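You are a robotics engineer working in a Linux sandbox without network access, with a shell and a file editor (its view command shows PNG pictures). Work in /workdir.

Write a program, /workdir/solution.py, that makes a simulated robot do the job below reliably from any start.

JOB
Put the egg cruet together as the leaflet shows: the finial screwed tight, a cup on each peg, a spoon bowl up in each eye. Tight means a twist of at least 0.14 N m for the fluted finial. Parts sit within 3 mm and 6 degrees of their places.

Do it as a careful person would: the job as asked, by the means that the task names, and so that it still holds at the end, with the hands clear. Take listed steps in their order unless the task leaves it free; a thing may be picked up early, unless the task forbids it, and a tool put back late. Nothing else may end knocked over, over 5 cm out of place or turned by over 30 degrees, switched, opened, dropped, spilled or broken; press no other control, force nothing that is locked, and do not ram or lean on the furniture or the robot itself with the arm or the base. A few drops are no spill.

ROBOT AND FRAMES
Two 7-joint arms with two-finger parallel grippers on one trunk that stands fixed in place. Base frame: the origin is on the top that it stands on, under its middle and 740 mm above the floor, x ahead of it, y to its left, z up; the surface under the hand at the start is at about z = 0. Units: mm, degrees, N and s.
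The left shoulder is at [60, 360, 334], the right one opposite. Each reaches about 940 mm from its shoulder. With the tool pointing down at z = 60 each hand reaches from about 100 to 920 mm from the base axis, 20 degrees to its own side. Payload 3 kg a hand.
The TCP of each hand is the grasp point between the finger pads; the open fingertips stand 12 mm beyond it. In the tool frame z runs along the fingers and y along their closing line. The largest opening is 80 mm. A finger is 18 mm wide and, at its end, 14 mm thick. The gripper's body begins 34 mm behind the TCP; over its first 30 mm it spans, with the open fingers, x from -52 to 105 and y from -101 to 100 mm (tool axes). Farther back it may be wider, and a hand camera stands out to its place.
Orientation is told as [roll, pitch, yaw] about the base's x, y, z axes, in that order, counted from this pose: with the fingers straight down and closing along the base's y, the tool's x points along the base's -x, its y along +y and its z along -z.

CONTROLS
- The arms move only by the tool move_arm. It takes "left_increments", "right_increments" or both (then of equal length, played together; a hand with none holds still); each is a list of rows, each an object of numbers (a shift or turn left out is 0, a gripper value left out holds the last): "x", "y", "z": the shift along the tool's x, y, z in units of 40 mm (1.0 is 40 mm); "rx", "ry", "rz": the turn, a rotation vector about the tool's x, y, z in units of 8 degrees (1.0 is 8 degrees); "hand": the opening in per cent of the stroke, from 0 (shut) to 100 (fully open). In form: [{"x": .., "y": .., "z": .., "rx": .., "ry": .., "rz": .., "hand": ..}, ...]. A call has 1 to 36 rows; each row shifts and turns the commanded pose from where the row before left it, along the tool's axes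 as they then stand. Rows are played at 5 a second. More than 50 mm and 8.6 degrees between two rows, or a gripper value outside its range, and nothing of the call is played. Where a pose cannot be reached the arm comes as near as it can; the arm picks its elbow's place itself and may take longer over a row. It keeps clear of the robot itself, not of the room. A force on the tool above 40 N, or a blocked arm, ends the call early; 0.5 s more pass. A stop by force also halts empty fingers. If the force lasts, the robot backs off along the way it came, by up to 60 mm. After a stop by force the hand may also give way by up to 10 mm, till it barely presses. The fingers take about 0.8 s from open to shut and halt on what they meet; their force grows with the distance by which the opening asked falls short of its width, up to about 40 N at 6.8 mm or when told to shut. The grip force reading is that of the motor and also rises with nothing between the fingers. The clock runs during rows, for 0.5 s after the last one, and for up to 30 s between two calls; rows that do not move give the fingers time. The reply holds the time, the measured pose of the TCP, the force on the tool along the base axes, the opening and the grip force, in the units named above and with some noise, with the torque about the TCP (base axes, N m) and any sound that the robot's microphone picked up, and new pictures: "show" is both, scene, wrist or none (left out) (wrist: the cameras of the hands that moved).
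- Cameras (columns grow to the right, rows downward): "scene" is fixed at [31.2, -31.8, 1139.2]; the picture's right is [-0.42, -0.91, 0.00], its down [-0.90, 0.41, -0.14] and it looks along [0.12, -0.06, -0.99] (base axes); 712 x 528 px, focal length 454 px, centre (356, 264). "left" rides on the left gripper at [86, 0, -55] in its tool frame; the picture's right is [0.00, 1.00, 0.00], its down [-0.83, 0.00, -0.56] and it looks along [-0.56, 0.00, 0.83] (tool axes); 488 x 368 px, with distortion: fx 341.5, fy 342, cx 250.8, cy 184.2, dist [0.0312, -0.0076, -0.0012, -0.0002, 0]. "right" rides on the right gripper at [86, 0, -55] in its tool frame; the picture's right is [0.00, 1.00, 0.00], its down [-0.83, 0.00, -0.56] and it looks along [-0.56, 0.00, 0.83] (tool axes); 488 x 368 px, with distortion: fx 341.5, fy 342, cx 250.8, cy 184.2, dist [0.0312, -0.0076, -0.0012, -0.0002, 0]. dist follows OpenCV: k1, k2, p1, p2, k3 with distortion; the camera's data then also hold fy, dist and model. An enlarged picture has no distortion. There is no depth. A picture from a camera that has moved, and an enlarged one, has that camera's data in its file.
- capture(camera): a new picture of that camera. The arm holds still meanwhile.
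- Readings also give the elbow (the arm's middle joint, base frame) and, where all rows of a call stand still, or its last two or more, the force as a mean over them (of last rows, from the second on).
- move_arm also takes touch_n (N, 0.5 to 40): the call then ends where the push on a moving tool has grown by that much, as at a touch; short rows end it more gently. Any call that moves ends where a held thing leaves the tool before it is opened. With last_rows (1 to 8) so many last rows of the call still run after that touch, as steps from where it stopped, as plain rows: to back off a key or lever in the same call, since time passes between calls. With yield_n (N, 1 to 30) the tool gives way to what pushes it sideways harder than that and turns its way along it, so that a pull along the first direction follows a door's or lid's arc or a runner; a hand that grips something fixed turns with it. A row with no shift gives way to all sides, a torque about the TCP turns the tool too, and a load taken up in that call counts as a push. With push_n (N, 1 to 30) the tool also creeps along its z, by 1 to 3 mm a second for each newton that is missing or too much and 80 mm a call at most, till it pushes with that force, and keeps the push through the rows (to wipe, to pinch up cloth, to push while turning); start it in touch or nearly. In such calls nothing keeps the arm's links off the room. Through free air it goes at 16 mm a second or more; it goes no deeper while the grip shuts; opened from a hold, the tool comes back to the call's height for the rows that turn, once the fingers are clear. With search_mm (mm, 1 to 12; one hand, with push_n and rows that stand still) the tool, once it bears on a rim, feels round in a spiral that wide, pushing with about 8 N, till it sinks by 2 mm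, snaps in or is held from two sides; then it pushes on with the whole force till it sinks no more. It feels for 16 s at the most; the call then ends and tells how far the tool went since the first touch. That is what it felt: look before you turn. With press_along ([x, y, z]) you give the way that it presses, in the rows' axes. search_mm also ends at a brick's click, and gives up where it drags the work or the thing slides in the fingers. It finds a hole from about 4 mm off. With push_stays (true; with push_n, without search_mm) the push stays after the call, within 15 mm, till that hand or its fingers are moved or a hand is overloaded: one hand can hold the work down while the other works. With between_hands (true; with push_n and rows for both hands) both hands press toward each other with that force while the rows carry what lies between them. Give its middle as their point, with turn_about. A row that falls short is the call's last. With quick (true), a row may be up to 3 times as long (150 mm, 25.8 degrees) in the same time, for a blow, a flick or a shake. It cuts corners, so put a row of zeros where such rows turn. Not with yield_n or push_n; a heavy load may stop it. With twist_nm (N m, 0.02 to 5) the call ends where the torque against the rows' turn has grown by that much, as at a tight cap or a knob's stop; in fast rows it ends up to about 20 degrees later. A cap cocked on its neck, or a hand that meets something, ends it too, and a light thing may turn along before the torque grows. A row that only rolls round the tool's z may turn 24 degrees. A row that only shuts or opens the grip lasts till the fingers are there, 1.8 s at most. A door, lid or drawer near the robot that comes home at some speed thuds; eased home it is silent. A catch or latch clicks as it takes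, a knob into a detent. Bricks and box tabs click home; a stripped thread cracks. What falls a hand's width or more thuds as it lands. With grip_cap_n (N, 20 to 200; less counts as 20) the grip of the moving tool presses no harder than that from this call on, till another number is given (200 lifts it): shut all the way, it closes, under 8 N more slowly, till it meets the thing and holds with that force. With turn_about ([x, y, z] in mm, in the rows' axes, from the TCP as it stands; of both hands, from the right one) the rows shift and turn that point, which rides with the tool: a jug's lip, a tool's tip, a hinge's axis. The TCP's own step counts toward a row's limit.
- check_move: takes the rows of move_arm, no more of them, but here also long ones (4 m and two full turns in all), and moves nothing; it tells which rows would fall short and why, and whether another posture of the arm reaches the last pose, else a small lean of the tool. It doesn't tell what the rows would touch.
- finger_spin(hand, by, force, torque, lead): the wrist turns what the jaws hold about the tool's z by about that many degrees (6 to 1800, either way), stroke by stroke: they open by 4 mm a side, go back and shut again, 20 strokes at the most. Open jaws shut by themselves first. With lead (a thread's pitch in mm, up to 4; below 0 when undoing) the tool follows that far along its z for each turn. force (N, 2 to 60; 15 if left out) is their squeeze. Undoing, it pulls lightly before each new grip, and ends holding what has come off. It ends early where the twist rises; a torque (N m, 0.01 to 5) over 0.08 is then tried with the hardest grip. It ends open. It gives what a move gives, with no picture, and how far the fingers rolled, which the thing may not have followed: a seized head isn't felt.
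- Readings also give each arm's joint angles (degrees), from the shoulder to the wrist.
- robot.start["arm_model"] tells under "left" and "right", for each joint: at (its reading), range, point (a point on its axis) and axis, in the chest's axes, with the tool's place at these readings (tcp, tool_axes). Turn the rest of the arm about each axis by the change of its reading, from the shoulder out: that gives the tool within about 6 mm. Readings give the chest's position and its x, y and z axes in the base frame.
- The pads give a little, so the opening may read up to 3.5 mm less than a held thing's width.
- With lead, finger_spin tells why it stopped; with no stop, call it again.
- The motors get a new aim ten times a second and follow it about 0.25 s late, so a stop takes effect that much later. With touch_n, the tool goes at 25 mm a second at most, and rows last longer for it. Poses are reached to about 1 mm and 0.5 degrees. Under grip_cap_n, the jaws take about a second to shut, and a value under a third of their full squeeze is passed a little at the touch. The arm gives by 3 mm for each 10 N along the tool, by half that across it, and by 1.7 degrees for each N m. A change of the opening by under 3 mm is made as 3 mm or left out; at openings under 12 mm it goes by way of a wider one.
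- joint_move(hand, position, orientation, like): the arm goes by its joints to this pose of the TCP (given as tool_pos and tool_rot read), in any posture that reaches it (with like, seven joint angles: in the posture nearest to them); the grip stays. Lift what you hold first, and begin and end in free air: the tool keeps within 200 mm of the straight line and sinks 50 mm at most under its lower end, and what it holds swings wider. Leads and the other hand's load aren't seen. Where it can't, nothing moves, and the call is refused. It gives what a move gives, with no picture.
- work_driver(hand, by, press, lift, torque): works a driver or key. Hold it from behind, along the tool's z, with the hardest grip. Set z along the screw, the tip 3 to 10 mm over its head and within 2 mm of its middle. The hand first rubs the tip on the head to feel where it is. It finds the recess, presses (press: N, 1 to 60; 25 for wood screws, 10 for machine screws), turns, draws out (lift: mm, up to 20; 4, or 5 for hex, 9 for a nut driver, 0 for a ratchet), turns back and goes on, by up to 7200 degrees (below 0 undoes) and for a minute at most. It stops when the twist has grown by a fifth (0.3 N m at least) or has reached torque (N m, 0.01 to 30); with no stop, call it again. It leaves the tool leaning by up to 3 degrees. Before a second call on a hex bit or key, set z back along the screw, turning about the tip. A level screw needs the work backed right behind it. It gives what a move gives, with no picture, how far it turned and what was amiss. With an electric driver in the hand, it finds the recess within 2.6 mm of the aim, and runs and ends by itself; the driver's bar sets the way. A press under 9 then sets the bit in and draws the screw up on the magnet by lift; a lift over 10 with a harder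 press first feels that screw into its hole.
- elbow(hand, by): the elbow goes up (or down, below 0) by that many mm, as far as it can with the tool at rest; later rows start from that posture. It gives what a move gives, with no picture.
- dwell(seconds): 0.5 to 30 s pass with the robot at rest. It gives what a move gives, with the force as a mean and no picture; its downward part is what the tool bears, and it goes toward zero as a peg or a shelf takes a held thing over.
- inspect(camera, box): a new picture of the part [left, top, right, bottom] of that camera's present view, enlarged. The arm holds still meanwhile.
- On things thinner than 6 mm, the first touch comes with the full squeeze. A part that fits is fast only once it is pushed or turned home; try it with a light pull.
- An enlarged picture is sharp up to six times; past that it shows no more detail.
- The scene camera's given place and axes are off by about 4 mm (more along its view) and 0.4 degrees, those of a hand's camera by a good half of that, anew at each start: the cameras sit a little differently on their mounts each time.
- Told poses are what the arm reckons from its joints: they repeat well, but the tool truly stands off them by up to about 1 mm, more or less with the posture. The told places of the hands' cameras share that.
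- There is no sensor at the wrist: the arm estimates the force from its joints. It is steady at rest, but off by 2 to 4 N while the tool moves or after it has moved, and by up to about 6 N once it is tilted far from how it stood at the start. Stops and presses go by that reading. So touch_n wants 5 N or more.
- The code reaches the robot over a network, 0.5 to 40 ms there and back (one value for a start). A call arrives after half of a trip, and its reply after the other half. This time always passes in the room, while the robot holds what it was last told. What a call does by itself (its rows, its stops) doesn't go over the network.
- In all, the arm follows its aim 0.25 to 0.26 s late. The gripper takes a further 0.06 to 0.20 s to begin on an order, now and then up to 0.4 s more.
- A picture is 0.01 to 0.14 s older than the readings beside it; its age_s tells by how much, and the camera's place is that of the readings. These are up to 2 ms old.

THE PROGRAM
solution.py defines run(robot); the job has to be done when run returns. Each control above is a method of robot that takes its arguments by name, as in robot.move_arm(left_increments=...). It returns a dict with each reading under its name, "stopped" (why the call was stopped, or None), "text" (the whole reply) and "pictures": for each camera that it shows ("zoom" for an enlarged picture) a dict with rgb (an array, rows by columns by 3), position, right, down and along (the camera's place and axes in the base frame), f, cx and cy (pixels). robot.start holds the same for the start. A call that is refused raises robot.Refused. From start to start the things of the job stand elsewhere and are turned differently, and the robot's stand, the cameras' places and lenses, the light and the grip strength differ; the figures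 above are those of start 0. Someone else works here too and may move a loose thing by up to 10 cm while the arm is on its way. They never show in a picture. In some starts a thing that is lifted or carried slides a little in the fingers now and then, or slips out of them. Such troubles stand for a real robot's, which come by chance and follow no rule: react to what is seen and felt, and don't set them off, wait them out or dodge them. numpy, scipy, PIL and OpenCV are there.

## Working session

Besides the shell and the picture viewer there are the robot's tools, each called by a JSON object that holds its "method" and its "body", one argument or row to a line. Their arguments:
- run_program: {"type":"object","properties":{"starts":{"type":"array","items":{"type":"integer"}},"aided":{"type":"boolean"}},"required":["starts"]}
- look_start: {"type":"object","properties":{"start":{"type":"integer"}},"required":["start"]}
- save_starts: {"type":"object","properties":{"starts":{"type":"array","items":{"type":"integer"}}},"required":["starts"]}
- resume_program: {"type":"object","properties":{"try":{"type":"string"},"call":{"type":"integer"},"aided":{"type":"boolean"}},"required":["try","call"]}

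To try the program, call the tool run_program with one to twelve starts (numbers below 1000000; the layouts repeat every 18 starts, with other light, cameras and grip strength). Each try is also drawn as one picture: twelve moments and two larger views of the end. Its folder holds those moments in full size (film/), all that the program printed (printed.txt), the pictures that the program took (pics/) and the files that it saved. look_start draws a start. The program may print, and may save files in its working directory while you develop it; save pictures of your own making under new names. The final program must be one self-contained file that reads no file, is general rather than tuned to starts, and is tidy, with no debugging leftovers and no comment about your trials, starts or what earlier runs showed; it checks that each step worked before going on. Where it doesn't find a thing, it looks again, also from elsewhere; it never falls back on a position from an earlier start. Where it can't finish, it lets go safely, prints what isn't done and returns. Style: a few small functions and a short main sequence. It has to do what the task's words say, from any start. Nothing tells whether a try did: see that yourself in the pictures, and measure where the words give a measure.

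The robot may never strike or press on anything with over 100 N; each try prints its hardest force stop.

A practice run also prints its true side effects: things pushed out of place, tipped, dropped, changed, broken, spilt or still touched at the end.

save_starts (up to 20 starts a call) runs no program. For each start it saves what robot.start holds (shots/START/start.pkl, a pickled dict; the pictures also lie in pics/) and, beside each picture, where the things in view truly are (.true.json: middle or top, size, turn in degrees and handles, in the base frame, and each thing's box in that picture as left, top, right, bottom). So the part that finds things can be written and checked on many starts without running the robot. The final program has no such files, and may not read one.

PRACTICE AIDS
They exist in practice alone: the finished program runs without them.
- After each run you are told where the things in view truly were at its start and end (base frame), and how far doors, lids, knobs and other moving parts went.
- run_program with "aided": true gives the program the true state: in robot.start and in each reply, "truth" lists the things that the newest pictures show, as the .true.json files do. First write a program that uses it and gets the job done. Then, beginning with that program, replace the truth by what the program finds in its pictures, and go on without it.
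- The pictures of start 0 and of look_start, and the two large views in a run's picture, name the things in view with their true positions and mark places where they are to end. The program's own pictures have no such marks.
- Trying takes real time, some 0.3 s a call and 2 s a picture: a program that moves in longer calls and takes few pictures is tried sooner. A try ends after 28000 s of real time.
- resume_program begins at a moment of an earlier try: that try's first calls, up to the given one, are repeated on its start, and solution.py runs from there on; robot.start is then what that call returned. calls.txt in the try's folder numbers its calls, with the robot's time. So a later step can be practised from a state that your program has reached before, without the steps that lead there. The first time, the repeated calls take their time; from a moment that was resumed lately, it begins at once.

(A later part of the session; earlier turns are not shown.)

```bash
cd /workdir && cat src/j_cell.py src/g_scene.py
```

```text
# ---------------------------------------------------------------- moving about and looking

class Cell:
    """The two hands and the scene that they work in; one hand is parked while the other works."""

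    def __init__(self, robot):
        self.robot, self.scene = robot, Scene()
        self.hands = [Hand(robot, side) for side in ("left", "right")]
        self.active, self.surveys = self.hands[1], 0

    def traverse(self, hand, stop, lowest, gap=80):
        """Take the first way to the stop that the arm's own check agrees with; empty fingers arrive with that gap."""
        gap = hand.gap if hand.held else gap
        for across, angles, down in islice(routes(self.scene.space(hand.held), hand, stop, lowest, gap), 10):
            if hand.can_reach(*across, *down):
                hand.go(*across, rest=0)
                hand.untangle(angles)
                if not hand.held:
                    hand.open(gap)
                back = across[-1:] if apart(hand.aim, across[-1]) > 5 else []
                return hand.go(*back, *down, rest=3)
        raise NoWay(f"no free way for the {hand.side} hand")

    def park(self, hand):
        if apart(hand.tool, hand.parking) > 20:
            self.traverse(hand, stop_at(hand, hand.parking), 380)

    def travel(self, hand, stop, lowest=240, gap=80):
        self.park(self.hands[hand is self.hands[0]])
        self.active = hand
        self.traverse(hand, stop, lowest, gap)

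    def approach(self, hand, stop, height, lowest=240, gap=80):
        """Go to that height over the stop; tells whether the arm got there and could go on down."""
        hand.refused.append(stop.tool)
        with suppress(NoWay):
            self.travel(hand, above(hand, stop, height), lowest, gap)
            if not height or hand.can_reach(stop.tool):
                hand.refused.pop()
                return True
        return False

    def open_up(self, hand):
        """Open the empty fingers as far as there is room, for a free view."""
        space = self.scene.space()
        free = list(takewhile(lambda gap: space.round_hand(hand.tool, gap) > 12, np.linspace(hand.gap, 80, 9)))
        hand.open(max(free, default=hand.gap))

    def go_and_view(self, point, distance, **options):
        """Bring a camera, that of the working hand if it can, to look at the point; gives its hand."""
        for hand in 2 * sorted(self.hands, key=lambda hand: hand is not self.active):
            stop = viewpoint(self.scene.space(), hand, point, distance, **options)
            if stop.cost < 3 and self.approach(hand, stop, 0, 240 if self.scene.one("leaflet") else 380):
                return hand
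        raise NoWay("there is no place to look from")

    def find_stand(self):
        """Find the stand and the board that it stands on."""
        for y in (0, -250, 250):
            view, guess = self.go_and_view((350, y, 0), 520, rolls=(0, 180)).look(), shift(350, y, BOARD_TOP)
            fit = locate([view], SHAPES["stand"], guess, guess, (160, 280, 0, 0, 0, 0), (50, 50, 3, 0, 0, 0), 4, 8)
            place = shift(*fit.frame[:2, 3], BOARD_TOP)
            board = locate([view], SHAPES["board"], place, place, (0, 0, 0, 0, 0, 30), (2, 2, 3, 0, 0, 20), 4)
            if fit.share > 0.35 and board.share > 0.5:
                frame = place @ turn("z", heading(board.frame[:, 0]))
                self.scene.things += [Thing("stand", frame), Thing("board", frame)]
                return
        raise Trouble("the stand was not found")

    def set_up_camera(self, hand):
        """Learn how the hand's camera sits, from views of the stand; gives the stand's frame as this arm sees it."""
        stand, views = self.scene.one("stand").frame, []
        for side, height in ((-100, 285), (0, 185), (100, 235), (-50, 210), (50, 260)):
            side = side * np.sign(hand.chain.shoulder[1]) + heading(stand[:3, 3] - hand.chain.shoulder)
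            tool = shift(*stand[:2, 3], height) @ turn("z", side) @ shift(x=-15) @ turn("y", 12) @ DOWN
            self.travel(hand, stop_at(hand, tool), 240 if views else 380)
            views.append(hand.look())
            if len(views) >= 3:
                with suppress(Trouble):
                    hand.mount_error, stand = calibrate(views, stand)
                    return stand
        raise Trouble(f"the {hand.side} camera could not be set up")

    def find_leaflet(self):
        """The leaflet stands behind the board, in the arms' way."""
        board, views = self.scene.one("board"), []
        guess = board.frame @ shift(BOARD_HALF[0] + 70, 0, -BOARD_TOP)
        for y in (-130, 130, 0, 260, -260):
            views.append(self.go_and_view(apply(guess, (-90, y, 0)), 520, rolls=(180, 0, 150, 210)).look())
            views[-1].block(apply(board.frame, board.shape.hull), 3)
            fit = locate(views, SHAPES["leaflet"], guess, guess, (70, 150, 0, 0, 0, 20), (50, 50, 0, 0, 0.3, 10), 6, 6)
            if len(views) > 1 and fit.share > 0.75 - 0.05 * len(views):
                self.scene.things.append(Thing("leaflet", fit.frame))
                return
        raise Trouble("the leaflet was not found")

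    def set_up(self):
        self.scene = Scene()
        self.find_stand()
        frame = np.mean([self.set_up_camera(hand) for hand in self.hands[::-1]], axis=0)
        self.scene.one("stand").frame = self.scene.one("board").frame = frame
        self.scene.things += [Thing("spoon", hole) for hole in self.scene.free_holes()]
        self.find_leaflet()
        for _ in range(2):
            self.survey()

    def survey(self):
        """Look the whole table over; later rounds look from other places, more keenly, and only while parts lack."""
        offset = np.array([(0, 0), (50, -150), (-50, 110)][self.surveys % 3])
        for place in ((100, -280), (-150, -280), (-150, 60), (-150, 400), (100, 400), (100, 60)):
            if self.scene.lacking():
                with suppress(Trouble):
                    self.look_over(apply(self.scene.one("board").frame, (*place + offset, 0)))
        self.surveys, self.scene.lost = self.surveys + 1, []

    def search(self):
        """Look for the parts that have gone from their places: near there first, then everywhere."""
        places, self.scene.lost = self.scene.lost, []
        for place in places:
            if self.scene.lacking():
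                with suppress(Trouble):
                    self.look_over(place)
        if places and self.scene.lacking():
            self.survey()

    def look_over(self, point):
        """Bring the scene up to date round the point: forget the parts that are gone, and enter new ones."""
        hand, scene = self.go_and_view(point, 420, rolls=(0, 180, 30, -30, 150, 210, 90, -90)), self.scene
        view, loose = hand.look(), scene.loose(*RESTING)
        for spoon in [Thing("spoon", hole) for hole in scene.free_holes()]:
            if len(scene.all("spoon")) < COUNTS["spoon"] and view.shows(view.project(spoon.middle)):
                scene.things += [spoon] * self.sees(hand, spoon)
        reach, contrast = (280, 0.055) if self.surveys and scene.lacking() else (170, 0.08)
        hide_surroundings(view, scene, self.hands, reach)
        hide(view, [thing for thing in scene.things if thing not in loose])
        for thing in sorted(loose, key=lambda thing: -thing.middle[2]):
            fit = Fit([view], thing.shape, thing.frame, 2.0)
            if fit.shown < 0.6 or fit.share > 0.55 or self.confirm(hand, thing):
                hide(view, [thing], 3)
        for _ in range(16):
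            pixel, busy = view.busiest(8 * view.scale(point), contrast)
            if busy < (0.12 if scene.lacking() else 0.35):
                break
            spot = view.ground(pixel, scene.floor(view.ground(pixel, 25)) + 16)
            zoom = hand.look(spot[None], 60)
            hide_surroundings(zoom, scene, self.hands, reach, 0 if scene.strayed & scene.lacking() else 5)
            hide(zoom, scene.things, 0.5)
            view.block(spot + 18 * ring(18, 5))
            if thing := identify(zoom, scene, spot):
                scene.things.append(thing)
                hide(view, [thing], 3)

    def close_up(self, hand, thing, margin):
        """An enlarged view of the thing, without what stands before it."""
        view = hand.look(apply(thing.frame, thing.shape.hull), margin)
        reach = np.linalg.norm(thing.middle - view.eye) - 15
        hide(view, [other for other in self.scene.all(*GRIPS) if np.linalg.norm(other.middle - view.eye) < reach], 0.5)
        return view

    def sees(self, hand, thing):
        """Look closely whether a loose part is near its known place; if so, fit it anew."""
        view = self.close_up(hand, thing, 14)
        fit = refit_in_rack(view, thing) if thing.kind == "spoon" else refit(view, self.scene, thing, 8)
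        if seen := bool(fit.share > LEAST_SHARE["bowl" if thing.kind == "spoon" else thing.kind] - 0.07):
            thing.frame = fit.frame
        return seen

    def confirm(self, hand, thing):
        """Whether a loose part is still near its known place; else it is forgotten."""
        if not self.sees(hand, thing):
            self.scene.drop(thing)
        return thing in self.scene.things
# ---------------------------------------------------------------- what stands where

class Thing:
    def __init__(self, kind, frame):
        self.kind, self.frame, self.shape = kind, frame, SHAPES[kind]
        self.seat, self.put_aside = None, False

    @property
    def middle(self):
        return apply(self.frame, self.shape.height / 2 * UP)

    @property
    def lies(self):
        return bool(lean(self.frame) > 45)

    @property
    def overturned(self):
        return bool(lean(self.frame) > {"rest": 45, "cup": 125}.get(self.kind, 181))


class Scene:
    """The things that were seen, and the room that they leave for an arm."""

    def __init__(self):
        self.things, self.lost, self.strayed = [], [], set()

    def all(self, *kinds):
        return [thing for thing in self.things if thing.kind in kinds]

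    def loose(self, *kinds):
        return [thing for thing in self.all(*kinds) if thing.seat is None]

    def lacking(self):
        return {kind for kind, count in COUNTS.items() if len(self.all(kind)) < count}

    def drop(self, thing):
        """Forget a thing, and note the place as one to search from."""
        self.things.remove(thing)
        self.strayed.add(thing.kind)
        self.lost.append(thing.middle * [1, 1, 0])

    def overlaps(self, new):
        """Whether a part would stand where a loose one is known to be."""
        return any(np.linalg.norm((old.middle - new.middle)[:2]) < 0.7 * (old.shape.radius + new.shape.radius)
                   for old in self.loose(*RESTING))

    def free_holes(self, without=None):
        holes = [self.one("board").frame @ hole for hole in RACK_HOLES]
        spoons = [spoon for spoon in self.all("spoon") if spoon is not without]
        return [hole for hole in holes if all(apart(hole, spoon.frame) > 10 for spoon in spoons)]

    def one(self, kind):
        return max(self.all(kind), key=lambda thing: thing.seat is not None, default=None)

    def floor(self, points, margin=0.0):
        """The height of the table, the board or the tray under the points."""
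        if not self.one("board"):
            return np.full(np.shape(points)[:-1], BOARD_TOP)
        local = apply(inverse(self.one("board").frame), points)
        on_board = (np.abs(local[..., :2]) < np.add(BOARD_HALF, margin)).all(-1)
        return BOARD_TOP * on_board + TRAY_FLOOR * (np.hypot(local[..., 0], local[..., 1]) < 106 + margin)

    def on_tray(self, thing):
        return bool(self.floor(thing.middle, 15) > BOARD_TOP)

    def may_lean(self, thing):
        """Whether a part may have fallen so that the board's edge or another thing props it up."""
        return thing.kind in self.strayed and (np.ptp(self.floor(apply(thing.frame, thing.shape.hull), 2)) > 0
                                               or self.space(thing).round_thing(thing.shape, thing.frame) < 6)

    def space(self, without=None):
        return Space(self, [thing for thing in self.things if thing is not without])


class Space:
    """Some things as a cloud of points."""
    NEAR = np.array([(-80, -130, -260), (135, 130, 40)])

    def __init__(self, scene, things):
        self.scene = scene
        self.cloud = np.vstack([-1e3 * UP] + [apply(thing.frame, thing.shape.skin) for thing in things])
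        self.tall, self.tree = self.cloud[self.cloud[:, 2] > 50][::3], cKDTree(self.cloud)

    def round_hand(self, tool, gap):
        """The least gap to the hand; the fingertips may come nearer to things than its body."""
        local = apply(inverse(tool), self.cloud[np.abs(self.cloud[:, 1] - tool[1, 3]) < 280])
        local = local[((local > self.NEAR[0]) & (local < self.NEAR[1])).all(1)]
        fingers, body = apply(tool, corners(finger_boxes(gap))), apply(tool, corners(PALM))
        ends = apply(tool, TOOL_RODS)
        return min(2 * box_distance(local, finger_boxes(gap)) + 1, box_distance(local, PALM),
                   rod_distance(local, TOOL_RODS, TOOL_RADII),
                   8 * (fingers[..., 2] - self.scene.floor(fingers, 1)).min(),
                   (body[..., 2] - self.scene.floor(body, 5)).min(),
                   (ends[..., 2] - self.scene.floor(ends, 15) - TOOL_RADII[:, None]).min())

    def round_arm(self, chain, angles):
        return rod_distance(self.tall, chain.links(angles)[2:], LINK_RADII[2:])

    def round_thing(self, shape, frame):
        return self.tree.query(apply(frame, shape.hull[::3]), distance_upper_bound=60)[0].min()
```

```bash
cd /workdir && cat src/f_arm.py src/a_head.py; cat dev/resume.py dev/debug.py
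```

```text
# ---------------------------------------------------------------- the robot's body

DOWN, CAMERA_PLACE = turn("y", 180), (85.7, 0, -54.9)
FINGER = np.array([[(-9, 0, -6), (9, 14.5, 12)], [(-10, 8, -14), (10, 21, -6)], [(-10.5, 11, -34), (10.5, 26, -14)]])
PALM = np.array([[(-19, -104, -115), (19, 100, -34)], [(-26, -45, -110), (26, 45, -65)],
                 [(-52, -15, -82), (-29, 15, -46)], [(-36, -105, -150), (36, 88, -110)]])
TOOL_RODS = np.array([[(28, 0, -93), (80, 0, -73)], [(90, 0, -66), (90, 1, -66)], [(0, 0, -135), (0, 0, -220)]])
TOOL_RADII = np.array([7, 18, 50])
LINK_RADII = np.array([80, 65, 72, 72, 62, 50, 55])
POST_RODS, POST_RADII = np.array([[(0, 0, 0), (0, 0, 700)], [(0, 0, 90), (40, 0, 90)]]), np.array([50, 45])
PALM_RODS, PALM_RADII = np.array([[(0, -82, -56), (0, 80, -56)], [(0, -80, -125), (0, 60, -125)]]), np.array([24, 35])


def finger_boxes(gap):
    boxes = FINGER + [0, gap / 2, 0]
    return np.concatenate([boxes, np.sort(boxes * [1, -1, 1], axis=1)])


def corners(boxes):
    return np.stack([boxes[:, [i, j, k], [0, 1, 2]] for i in (0, 1) for j in (0, 1) for k in (0, 1)], 1)


def box_distance(points, boxes):
    beyond = np.maximum(boxes[:, 0] - points[:, None], points[:, None] - boxes[:, 1])
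    return (np.linalg.norm(np.maximum(beyond, 0), axis=2) + np.minimum(beyond.max(2), 0)).min(initial=1e3)


def rod_distance(points, rods, radii, point_radii=0.0):
    """The least gap between balls at the points and capsules round the rods."""
    along, offset = rods[:, 1] - rods[:, 0], points[:, None] - rods[:, 0]
    share = np.clip((offset * along).sum(2) / (along * along).sum(1), 0, 1)
    gaps = np.linalg.norm(offset - share[..., None] * along, axis=2) - radii - np.reshape(point_radii, (-1, 1))
    return gaps.min(initial=1e3)


def beads(rods, radii):
    """Capsules as rows of balls."""
    shares = np.linspace(0, 1, 7)[:, None, None]
    return (rods[:, 0] + shares * (rods[:, 1] - rods[:, 0])).reshape(-1, 3), np.tile(radii, 7)


class Chain:
    """One arm's kinematics, for many sets of joint angles (radians) at once."""

    def __init__(self, model, chest):
        self.zero, (self.low, self.high) = np.radians(model["at"]), np.radians(model["range"]).T
        self.points = apply(chest, model["point"])
        self.axes = unit(np.array(model["axis"]) @ chest[:3, :3].T)
        self.tool = chest @ pose(model["tcp"], Rotation.from_matrix(np.array(model["tool_axes"]).T).as_matrix())
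        self.shoulder = self.points[0]

    def forward(self, angles):
        """The tool's frames, and the joints' points and axes."""
        angles = np.atleast_2d(angles)
        frames, points, axes = np.tile(np.eye(4), (len(angles), 1, 1)), [], []
        for point, axis, angle in zip(self.points, self.axes, (angles - self.zero).T):
            points.append(frames[:, :3, :3] @ point + frames[:, :3, 3])
            axes.append(frames[:, :3, :3] @ axis)
            cross, joint = np.cross(np.eye(3), axis), np.tile(np.eye(4), (len(angles), 1, 1))
            sine, cosine = np.sin(angle)[:, None, None], np.cos(angle)[:, None, None]
            joint[:, :3, :3] += sine * cross + (1 - cosine) * (cross @ cross)
            joint[:, :3, 3] = point - joint[:, :3, :3] @ point
            frames = frames @ joint
        return frames @ self.tool, np.stack(points, 1), np.stack(axes, 1)

    def follow(self, angles, targets, rounds=12, tidy=0.0):
        """Joint angles that reach the targets from these angles, and by how much (mm) each misses."""
        angles = np.array(np.broadcast_to(angles, (len(targets), 7)))
        for round_ in range(rounds):
            tools, points, axes = self.forward(angles)
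            turns = Rotation.from_matrix(targets[:, :3, :3] @ tools[:, :3, :3].transpose(0, 2, 1)).as_rotvec()
            errors = np.hstack([(targets[:, :3, 3] - tools[:, :3, 3]) / 300, turns])
            slopes = np.concatenate([np.cross(axes, tools[:, None, :3, 3] - points) / 300, axes], 2)
            solver = slopes @ np.linalg.inv(slopes.transpose(0, 2, 1) @ slopes + 1e-3 * np.eye(6))
            wish = np.maximum(self.low + 0.4 - angles, 0) - np.maximum(angles - self.high + 0.4, 0)
            wish = (wish - 0.3 * angles * [0, 0, 1, 0, 0, 0, 0]) * tidy * (round_ < rounds - 5)
            steps = wish + np.einsum("nij,nj->ni", solver, errors - np.einsum("nij,ni->nj", slopes, wish))
            steps /= np.maximum(np.abs(steps).max(1, keepdims=True) / 0.4, 1)
            angles = np.clip(angles + steps, self.low, self.high)
        return angles, 300 * np.linalg.norm(errors, axis=1)

    def strain(self, angles, misses):
        """A cost that grows toward the joints' ends, with a wrist or arm stretched straight, and with a miss."""
        margins = np.degrees(np.minimum(angles - self.low, self.high - angles))
        bends = np.degrees(np.abs(angles[:, [3, 5]])) - [35, -10]
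        cost = (np.maximum(28 - margins, 0) ** 2).sum(1) / 150 + (np.maximum(25 - bends, 0) ** 2).sum(1) / 150
        cost += 0.3 * (angles[:, [2, 4]] ** 2).sum(1)
        return np.where((misses < 2) & (margins.min(1) > 6) & (bends[:, 0] > 0), cost, np.inf)

    def postures(self, targets):
        """The easiest elbow-up joint angles for each target, and their strain."""
        wrists = targets[:, :3, 3] - 200 * targets[:, :3, 2] - self.shoulder
        seeds = np.zeros((3, len(targets), 7)) + [0, 0, 0, 2.2, 0, 0.9, 0]
        seeds[..., 0] = np.arctan2(wrists[:, 1], wrists[:, 0]) * self.axes[0, 2]
        seeds[..., 6] = (self.low[6] + self.high[6]) / 2 + np.array([[-2], [0], [2]])
        angles, misses = self.follow(seeds.reshape(-1, 7), np.tile(targets, (3, 1, 1)), 30, 1.0)
        costs = self.strain(angles, misses).reshape(3, -1)
        return angles.reshape(3, -1, 7)[costs.argmin(0), np.arange(len(targets))], costs.min(0)

    def links(self, angles):
        """Rods for the base, shoulder, upper arm, elbow, forearm and the two parts of the wrist."""
        _, (p,), (a,) = self.forward(angles)
        return np.array([(p[0] * [1, 1, 0], p[0]), (p[1] - 65 * a[1], p[1] + 65 * a[1]), (p[1], p[2]),
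                         (p[3] - 45 * a[3], p[3] + 45 * a[3]), (p[3], p[4]), (p[4] - 75 * a[5], p[4] + 75 * a[5]),
                         (p[4], p[6])])


class Hand:
    """One arm with its gripper and camera."""

    def __init__(self, robot, side):
        self.robot, self.side, self.mount_error, self.refused = robot, side, np.eye(4), []
        self.held, self.hold, self.held_by, self.zero_error = None, np.eye(4), None, np.zeros(3)
        chest = pose(robot.start["chest position"], np.array(robot.start["chest axes"], float).T)
        self.chain = Chain(robot.start["arm_model"][side], chest)
        self.read(robot.start)
        self.wide = View(robot.start["pictures"][side])
        self.mount = pose(CAMERA_PLACE, (inverse(self.tool) @ self.wide.told)[:3, :3])
        self.aim = self.wide.told @ inverse(self.mount)
        self.zero_error, self.tool = (self.tool - self.aim)[:3, 3], self.aim
        outward = np.sign(self.chain.shoulder[1])
        self.parking = shift(480, 600 * outward, 520) @ turn("z", 30 * outward) @ DOWN
        other = Chain(robot.start["arm_model"]["left" if side == "right" else "right"], chest)
        parked = other.postures((shift(480, -600 * outward, 520) @ turn("z", -30 * outward) @ DOWN)[None])[0][0]
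        self.others = np.vstack([POST_RODS, other.links(parked)]), np.r_[POST_RADII, LINK_RADII]

    def read(self, reply):
        self.reply = reply
        position, angles = reply[self.side + "_tool_pos"] - self.zero_error, reply[self.side + "_tool_rot"]
        self.tool = shift(*position) @ turn("xyz", angles) @ DOWN
        self.angles = np.radians(reply[self.side + "_joint angles"])
        self.gap = reply[self.side + "_finger_gap"]

    def rows(self, targets, stride, swing):
        """Rows that lead from the present aim through the targets in steps of at most stride mm and swing degrees."""
        rows, current = [], self.aim
        for target in targets:
            change = untwist(inverse(current) @ target)
            count = int(np.ceil(max(np.linalg.norm(change[:3]) / stride, np.linalg.norm(change[3:]) / swing, 1e-3)))
            stops = [current @ twist(change * k / count) for k in range(count + 1)]
            steps = [untwist(inverse(a) @ b) / [40, 40, 40, 8, 8, 8] for a, b in zip(stops, stops[1:])]
            rows += [dict(zip(("x", "y", "z", "rx", "ry", "rz"), map(float, step))) for step in steps]
            current = target
        return rows

    def can_reach(self, *targets):
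        rows = self.rows(targets[::-1 - len(targets) // 30][::-1], 400, 60)[:36]
        return "fall short" not in self.robot.check_move(**{self.side + "_increments": rows})["text"]

    def move(self, *targets, stride=40, swing=8, gap=None, rest=2, **options):
        """Go through the targets; tells whether the hand came to the last one without a stop."""
        rows = self.rows(targets, stride, swing) + [{} for _ in range(rest)]
        if gap is not None:
            rows[0]["hand"] = float(np.clip(gap / 0.8, 0, 100))
        for first in range(0, len(rows), 36):
            self.read(self.robot.move_arm(**{self.side + "_increments": rows[first:first + 36]}, **options))
            if self.reply["stopped"] or "out of reach" in self.reply["text"]:
                self.aim = self.tool
                return False
        self.aim = targets[-1] if apart(self.tool, targets[-1]) < 1.5 else self.tool
        return True

    def go(self, *targets, **options):
        if not self.move(*targets, **options) and apart(self.tool, targets[-1]) > 3:
            raise Trouble(f"the {self.side} hand did not get through: {self.reply['stopped'] or 'out of reach'}")

    def settle(self, target, tolerance=0.4):
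        """Go to the target and take out what the readings show to be left."""
        self.go(target, stride=20, rest=3)
        for _ in range(2):
            error = untwist(inverse(self.tool) @ target)
            if np.linalg.norm(error[:3]) < tolerance and np.linalg.norm(error[3:]) < 0.35:
                break
            self.go(target @ twist(0.8 * error), rest=3)
            self.aim = target

    def grip(self, gap, force=40):
        rows = [{"hand": float(np.clip(gap / 0.8, 0, 100))}, {}]
        self.read(self.robot.move_arm(**{self.side + "_increments": rows}, grip_cap_n=force))

    def open(self, gap):
        if abs(gap - self.gap) > 1:
            self.grip(gap)

    def swing_to(self, target, angles):
        """Go by the joints; both ends must be high in free air."""
        rotation = Rotation.from_matrix((target @ DOWN)[:3, :3]).as_euler("xyz", degrees=True)
        self.read(self.robot.joint_move(hand=self.side, position=target[:3, 3].tolist(), orientation=rotation.tolist(),
                                        like=np.degrees(angles).tolist()))
        self.aim = target if apart(self.tool, target) < 1.5 else self.tool

    def untangle(self, angles):
        """Rows let the arm drift from its planned joint angles; if it has, rise and swing it back, in short legs."""
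        drift, top = np.abs(self.angles - angles).max(), raised(self.aim, max(0, 240 - self.aim[2, 3]))
        if drift > (1.0 if self.held else 0.35) and (apart(top, self.aim) < 5 or self.move(top, rest=0)):
            legs = np.linspace(self.angles, self.chain.follow(angles, top[None])[0][0], 2 + int(drift / 1.3))[1:]
            with suppress(self.robot.Refused):
                for target, leg in zip([*self.chain.forward(legs)[0][:-1], top], legs):
                    self.swing_to(raised(target, max(0, 240 - target[2, 3])), leg)

    def round_robot(self, tool, angles):
        """The least gap to the post, to its own base and to the other arm when that is parked."""
        links = self.chain.links(angles)
        arm, arm_radii = beads(links[3:], LINK_RADII[3:])
        hand, hand_radii = beads(apply(tool, np.vstack([TOOL_RODS, PALM_RODS])), np.r_[TOOL_RADII, PALM_RADII])
        return min(rod_distance(arm, *self.others, arm_radii), rod_distance(hand, *self.others, hand_radii),
                   rod_distance(hand, links[:3], LINK_RADII[:3], hand_radii))

    def camera_at(self, tool):
        return tool @ self.mount @ self.mount_error

    def look(self, points=None, margin=0.0):
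        """A picture: the whole view, or enlarged to the points with a margin (mm) round them."""
        if points is None:
            picture = self.robot.capture(camera=self.side)["pictures"][self.side]
        else:
            self.wide.camera = self.camera_at(self.tool)
            pixels, pad = self.wide.project(points), margin * self.wide.scale(points.mean(0))
            low, high = np.clip([pixels.min(0) - pad, pixels.max(0) + pad], 0, self.wide.size)
            half = self.wide.size / 2 * np.clip(((high - low) / self.wide.size).max(), 1 / 6, 1)
            middle = np.clip((low + high) / 2, half, self.wide.size - half)
            box = np.round(np.r_[middle - half, middle + half]).astype(int).tolist()
            picture = self.robot.inspect(camera=self.side, box=box)["pictures"]["zoom"]
        view = View(picture, self.mount_error)
        view.tool = view.told @ inverse(self.mount)
        for box in corners(finger_boxes(self.gap)):
            view.block(apply(view.tool, box), 0.7 * view.scale(view.tool[:3, 3]))
        return view


"""Assemble the egg cruet: rest, column, carrier, collar, finial, six cups, six spoons.

Things are found by matching the outlines of their shapes to the edges in the hand cameras' pictures.
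Grasps and arm postures are chosen against a model of what was seen. Poses are 4 x 4 matrices, lengths mm.
"""
from contextlib import suppress
from functools import partial
from itertools import islice, product, takewhile

import cv2
import numpy as np
from scipy.optimize import least_squares
from scipy.spatial import ConvexHull, cKDTree
from scipy.spatial.transform import Rotation

UP = np.array([0.0, 0.0, 1.0])


class Trouble(Exception):
    """A step did not work; it may be tried anew."""


class NoWay(Trouble):
    """An arm has no free way to a pose, and has not moved."""


# ---------------------------------------------------------------- poses

def pose(position=(0, 0, 0), rotation=np.eye(3)):
    result = np.eye(4)
    result[:3, :3], result[:3, 3] = rotation, position
    return result


def turn(axis, degrees):
    return pose(rotation=Rotation.from_euler(axis, degrees, degrees=True).as_matrix())


def shift(x=0.0, y=0.0, z=0.0):
    return pose((x, y, z))


def raised(frame, height):
    return shift(z=height) @ frame


def twist(vector):
    """The pose of a shift (mm) and a rotation vector (degrees)."""
    return pose(vector[:3], Rotation.from_rotvec(vector[3:], degrees=True).as_matrix())


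def untwist(frame):
    return np.r_[frame[:3, 3], Rotation.from_matrix(frame[:3, :3]).as_rotvec(degrees=True)]


def inverse(frame):
    return pose(-frame[:3, :3].T @ frame[:3, 3], frame[:3, :3].T)


def apply(frame, points):
    return np.asarray(points, float) @ frame[:3, :3].T + frame[:3, 3]


def unit(vectors):
    return vectors / (np.linalg.norm(vectors, axis=-1, keepdims=True) + 1e-12)


def heading(vector):
    return np.degrees(np.arctan2(vector[1], vector[0]))


def lean(frame):
    """Degrees between a frame's z and the vertical."""
    return np.degrees(np.arccos(np.clip(frame[2, 2], -1, 1)))


def apart(a, b):
    return np.linalg.norm(a[:3, 3] - b[:3, 3])


# ---- dev only: resume after a drop; DONE are seated already, the job runs up to LAST
_find_leaflet=Cell.find_leaflet
def find_leaflet(self):
    _find_leaflet(self); self.scene.strayed={LAST}
    for k in STACK[:STACK.index(LAST)]:
        t=Thing(k,np.eye(4)); self.scene.things.append(t); t.frame=t.seat=free_seats(self,k)[0]
Cell.find_leaflet=find_leaflet
_fill=fill
def fill(cell,kind):
    _fill(cell,kind)
    if kind==LAST: raise Trouble('END OF TEST, all well')
_run3=run
def run(robot):
    for side in ('left','right'):
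        if side not in robot.start.get('pictures',{}):
            robot.start.setdefault('pictures',{})[side]=robot.capture(camera=side)['pictures'][side]
    _run3(robot)


# ---- dev only: logging wrappers
import re, pickle, time, sys, functools, traceback
from PIL import Image
LOG=open('log.txt','w',buffering=1); STATE={'n':0,'t':0.0,'calls':0,'pic':0}
def log(*a): print('[%d %.0fs]'%(STATE['calls'],STATE['t']),*a,file=LOG)
def P(F): return '(%.1f %.1f %.1f) ln %.1f'%(*F[:3,3],lean(F))
def desc(T): return '(%d %d %d) yaw %d tilt %d'%(*T[:3,3],heading(np.cross(T[:3,1],UP)),np.degrees(np.arcsin(T[2,0])))
def overlay(name,view,shape,frames):
    im=view.rgb.copy(); im[view.blocked>0]=im[view.blocked>0]*0.75
    for F,cols in zip(frames,(((80,120,255),(80,120,255)),((255,255,0),(255,0,0)))[-len(frames):]):
        pts,dd=placed_outline(view,shape,F); w=view.nearest_edges(pts,dd,max(1,0.3*view.scale(pts.mean(0))))[2]
        for (x,y),ww in zip(view.project(pts).round().astype(int),w):
            if 0<=x<im.shape[1] and 0<=y<im.shape[0]: im[y,x]=cols[int(ww<.4)]
    Image.fromarray(im[::-1,::-1]).save('o%03d_%s.png'%(STATE['calls'],name))
    d={k:v for k,v in view.__dict__.items() if k not in('responses','tensor')}
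    pickle.dump((d,frames),open('o%03d_%s.pkl'%(STATE['calls'],name),'wb'))
_locate=locate
def locate(views,shape,frame,pivot,*a,**k):
    fit=_locate(views,shape,frame,pivot,*a,**k); f=sys._getframe(1); who=f.f_code.co_name
    if who=='refit': who=f.f_back.f_code.co_name
    if who=='fit':
        if a[1][-1]>5: return fit
        who='sees'
    if who=="sees" and "look_over" in [x.name for x in traceback.extract_stack()[-6:]] and fit.share>0.45: return fit
    if who not in('identify','calibrate','<listcomp>'):
        kind=[n for n in SHAPES if SHAPES[n] is shape][0]
        log(' ',who,kind,'d',untwist(inverse(pivot)@fit.frame@inverse(frame)@pivot).round(1),'share %.2f shown %.2f ev %.0f'%(fit.share,fit.shown,fit.evidence),P(fit.frame))
        overlay(who+'_'+kind,views[-1],shape,[frame,fit.frame])
    return fit
_refine=refine
def refine(views,shape,frame,pivot,*a,**k):
    fit=_refine(views,shape,frame,pivot,*a,**k)
    if sys._getframe(1).f_code.co_name=='see_held': log('  usual d',untwist(inverse(pivot)@fit.frame@inverse(frame)@pivot).round(1),'share %.2f ev %.0f'%(fit.share,fit.evidence))
    return fit
def logged(owner,name,fmt):
    f=getattr(owner,name) if owner else globals()[name]
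    @functools.wraps(f)
    def g(*a,**k):
        t=time.process_time(); r=f(*a,**k)
        try: s=fmt(r,*a)
        except Exception as e: s='logfail %r'%e
        if s: log(name,s,'cpu %.0f'%(time.process_time()-t))
        return r
    setattr(owner,name,g) if owner else globals().__setitem__(name,g)
logged(None,'identify',lambda r,v,sc,p,*a:r and '%s -> %s'%(p[:2].round(),(r.kind,r.middle.round(1).tolist(),round(lean(r.frame)))))
logged(None,'calibrate',lambda r,*a:'%s %s'%(untwist(r[0]).round(1),P(r[1])))
logged(None,'choose_plan',lambda p,*a:'none' if p is None else '%s %s %s cost %.1f | %s -> %s'%(p.thing.kind,p.thing.middle.round(),p.hand.side,p.cost,desc(p.pick.tool),desc(p.place.tool)))
logged(None,'lower',lambda r,h,g,c:'%s dz %.1f'%(r,(h.tool@h.hold)[2,3]-g[2,3]))
logged(None,'make_room',lambda r,*a:'done')
logged(None,'tighten',lambda r,*a:'done')
logged(None,'take',lambda r,c,p:'gap %.1f'%p.hand.gap)
logged(Scene,'drop',lambda r,s,*t:t and str([(x.kind,x.middle.round().tolist()) for x in t]))
_print=print
def print(*a,**k):
    _print(*a,**k)
    if 'file' not in k: log('!!',*a)
def instrument(robot):
    for name in('move_arm','capture','inspect','check_move','joint_move','finger_spin','dwell'):
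        def mk(f,name):
            def g(**k):
                r=f(**k); STATE['calls']+=1; STATE['t']=r.get('time',STATE['t']) or STATE['t']; s='left' if 'left_increments' in k or k.get('hand')=='left' else 'right'
                if r.get('stopped') or r.get('sound') or (name=='move_arm' and 'out of reach' in r['text']):
                    log('  *',name,re.sub(r'the commanded pose.*|the force on the tool |stopped in ','',r.get('stopped') or 'reach')[:90],r.get('sound') or '',r[s+'_tool_pos'],'F',r[s+'_ft_force'],'gap',r[s+'_finger_gap'])
                return r
            return g
        setattr(robot,name,mk(getattr(robot,name),name))
_run=run
def run(robot):
    np.set_printoptions(suppress=True,linewidth=200); instrument(robot); t=time.time()
    try: _run(robot)
    finally: log('END real %.0f cpu %.0f'%(time.time()-t,time.process_time()))
logged(None,'ways_to_socket',lambda r,*a:'%s seen %s spin %.1f'%(r[0].round(2),r[1].round(2),r[2]))
logged(None,'gauge_spoon',lambda r,c,h,s:desc(h.tool)+' '+P(h.tool@h.hold))
logged(None,'finial_gap',lambda r,*a:'%.1f'%r)
logged(Cell,'approach',lambda r,c,h,s,*a:not r and 'refused %s %s'%(h.side,desc(s.tool)))
logged(Hand,'swing_to',lambda r,h,T,q:h.held and 'holding %s %s %s'%(h.held.kind,desc(T),np.degrees(h.angles).round()))
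```

```bash
cd /workdir && ls runs | tail -30; ls runs/052_start240 | head; cat runs/052_start240/printed.txt; sed -n '535,580p' runs/052_start240/calls.txt | cut -c1-260; ls runs/052_start240/pics | tail -30
```

```text
049_start213
049_start214
050_start216
050_start218
050_start220
050_start221
050_start225
050_start227
050_start228
050_start229
050_start230
050_start233
051_start198
051_start202
051_start206
051_start216
051_start229
051_start230
052_start235
052_start237
052_start240
052_start241
052_start242
052_start244
052_start249
052_start250
052_start252
052_start254
052_start261
052_start263
calls.txt
film
film.png
pics
printed.txt
solution.py
Trying anew: the fingers met something at the cup
Trying anew: the right hand did not get through: stopped in row 3 (right hand): the held thing left the tool; the commanded pose is now the measured one
Trying anew: there is no way to place the cup as it is held
Trying anew: there is no way to place the cup as it is held
Trying anew: there is no way to place the cup as it is held
Trying anew: there is no way to place the cup as it is held
Trying anew: there is no way to place the cup as it is held
Giving up: there is no way to place the cup as it is held. Not done: placing the cups, placing the spoons.
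535 1044.2 s move_arm
536 1045.7 s move_arm
537 1045.7 s capture
538 1045.8 s inspect
539 1054.5 s inspect
540 1057.3 s check_move
541 1059.4 s move_arm
542 1060.9 s move_arm
543 1060.9 s capture
544 1065.9 s check_move
545 1073.6 s move_arm
546 1078.3 s move_arm
547 1079.9 s joint_move
548 1081.4 s move_arm
549 1081.5 s check_move
550 1085.4 s move_arm
551 1086.7 s move_arm
552 1088.6 s move_arm
553 1088.6 s check_move
554 1089.9 s move_arm
555 1089.9 s inspect
556 1091.5 s move_arm
557 1092.2 s move_arm
558 1095.1 s move_arm
559 1096.4 s move_arm
560 1097.8 s move_arm
561 1098.9 s move_arm
562 1100.2 s move_arm
563 1100.3 s check_move
564 1108.0 s move_arm
565 1109.8 s move_arm
566 1111.5 s move_arm
567 1111.5 s check_move
568 1111.5 s inspect
569 1114.2 s move_arm
570 1115.5 s move_arm
571 1117.4 s move_arm
572 1118.8 s move_arm
573 1121.1 s move_arm
574 1121.2 s check_move
575 1128.9 s move_arm
576 1130.0 s move_arm
577 1131.8 s joint_move
578 1133.3 s move_arm
507_zoom.json
507_zoom.png
514_zoom.json
514_zoom.png
527_zoom.json
527_zoom.png
534_zoom.json
534_zoom.png
539_right.json
539_right.png
540_zoom.json
540_zoom.png
551_zoom.json
551_zoom.png
559_left.json
559_left.png
571_zoom.json
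571_zoom.png
587_right.json
587_right.png
588_zoom.json
588_zoom.png
589_zoom.json
589_zoom.png
594_right.json
594_right.png
606_zoom.json
606_zoom.png
619_zoom.json
619_zoom.png
```

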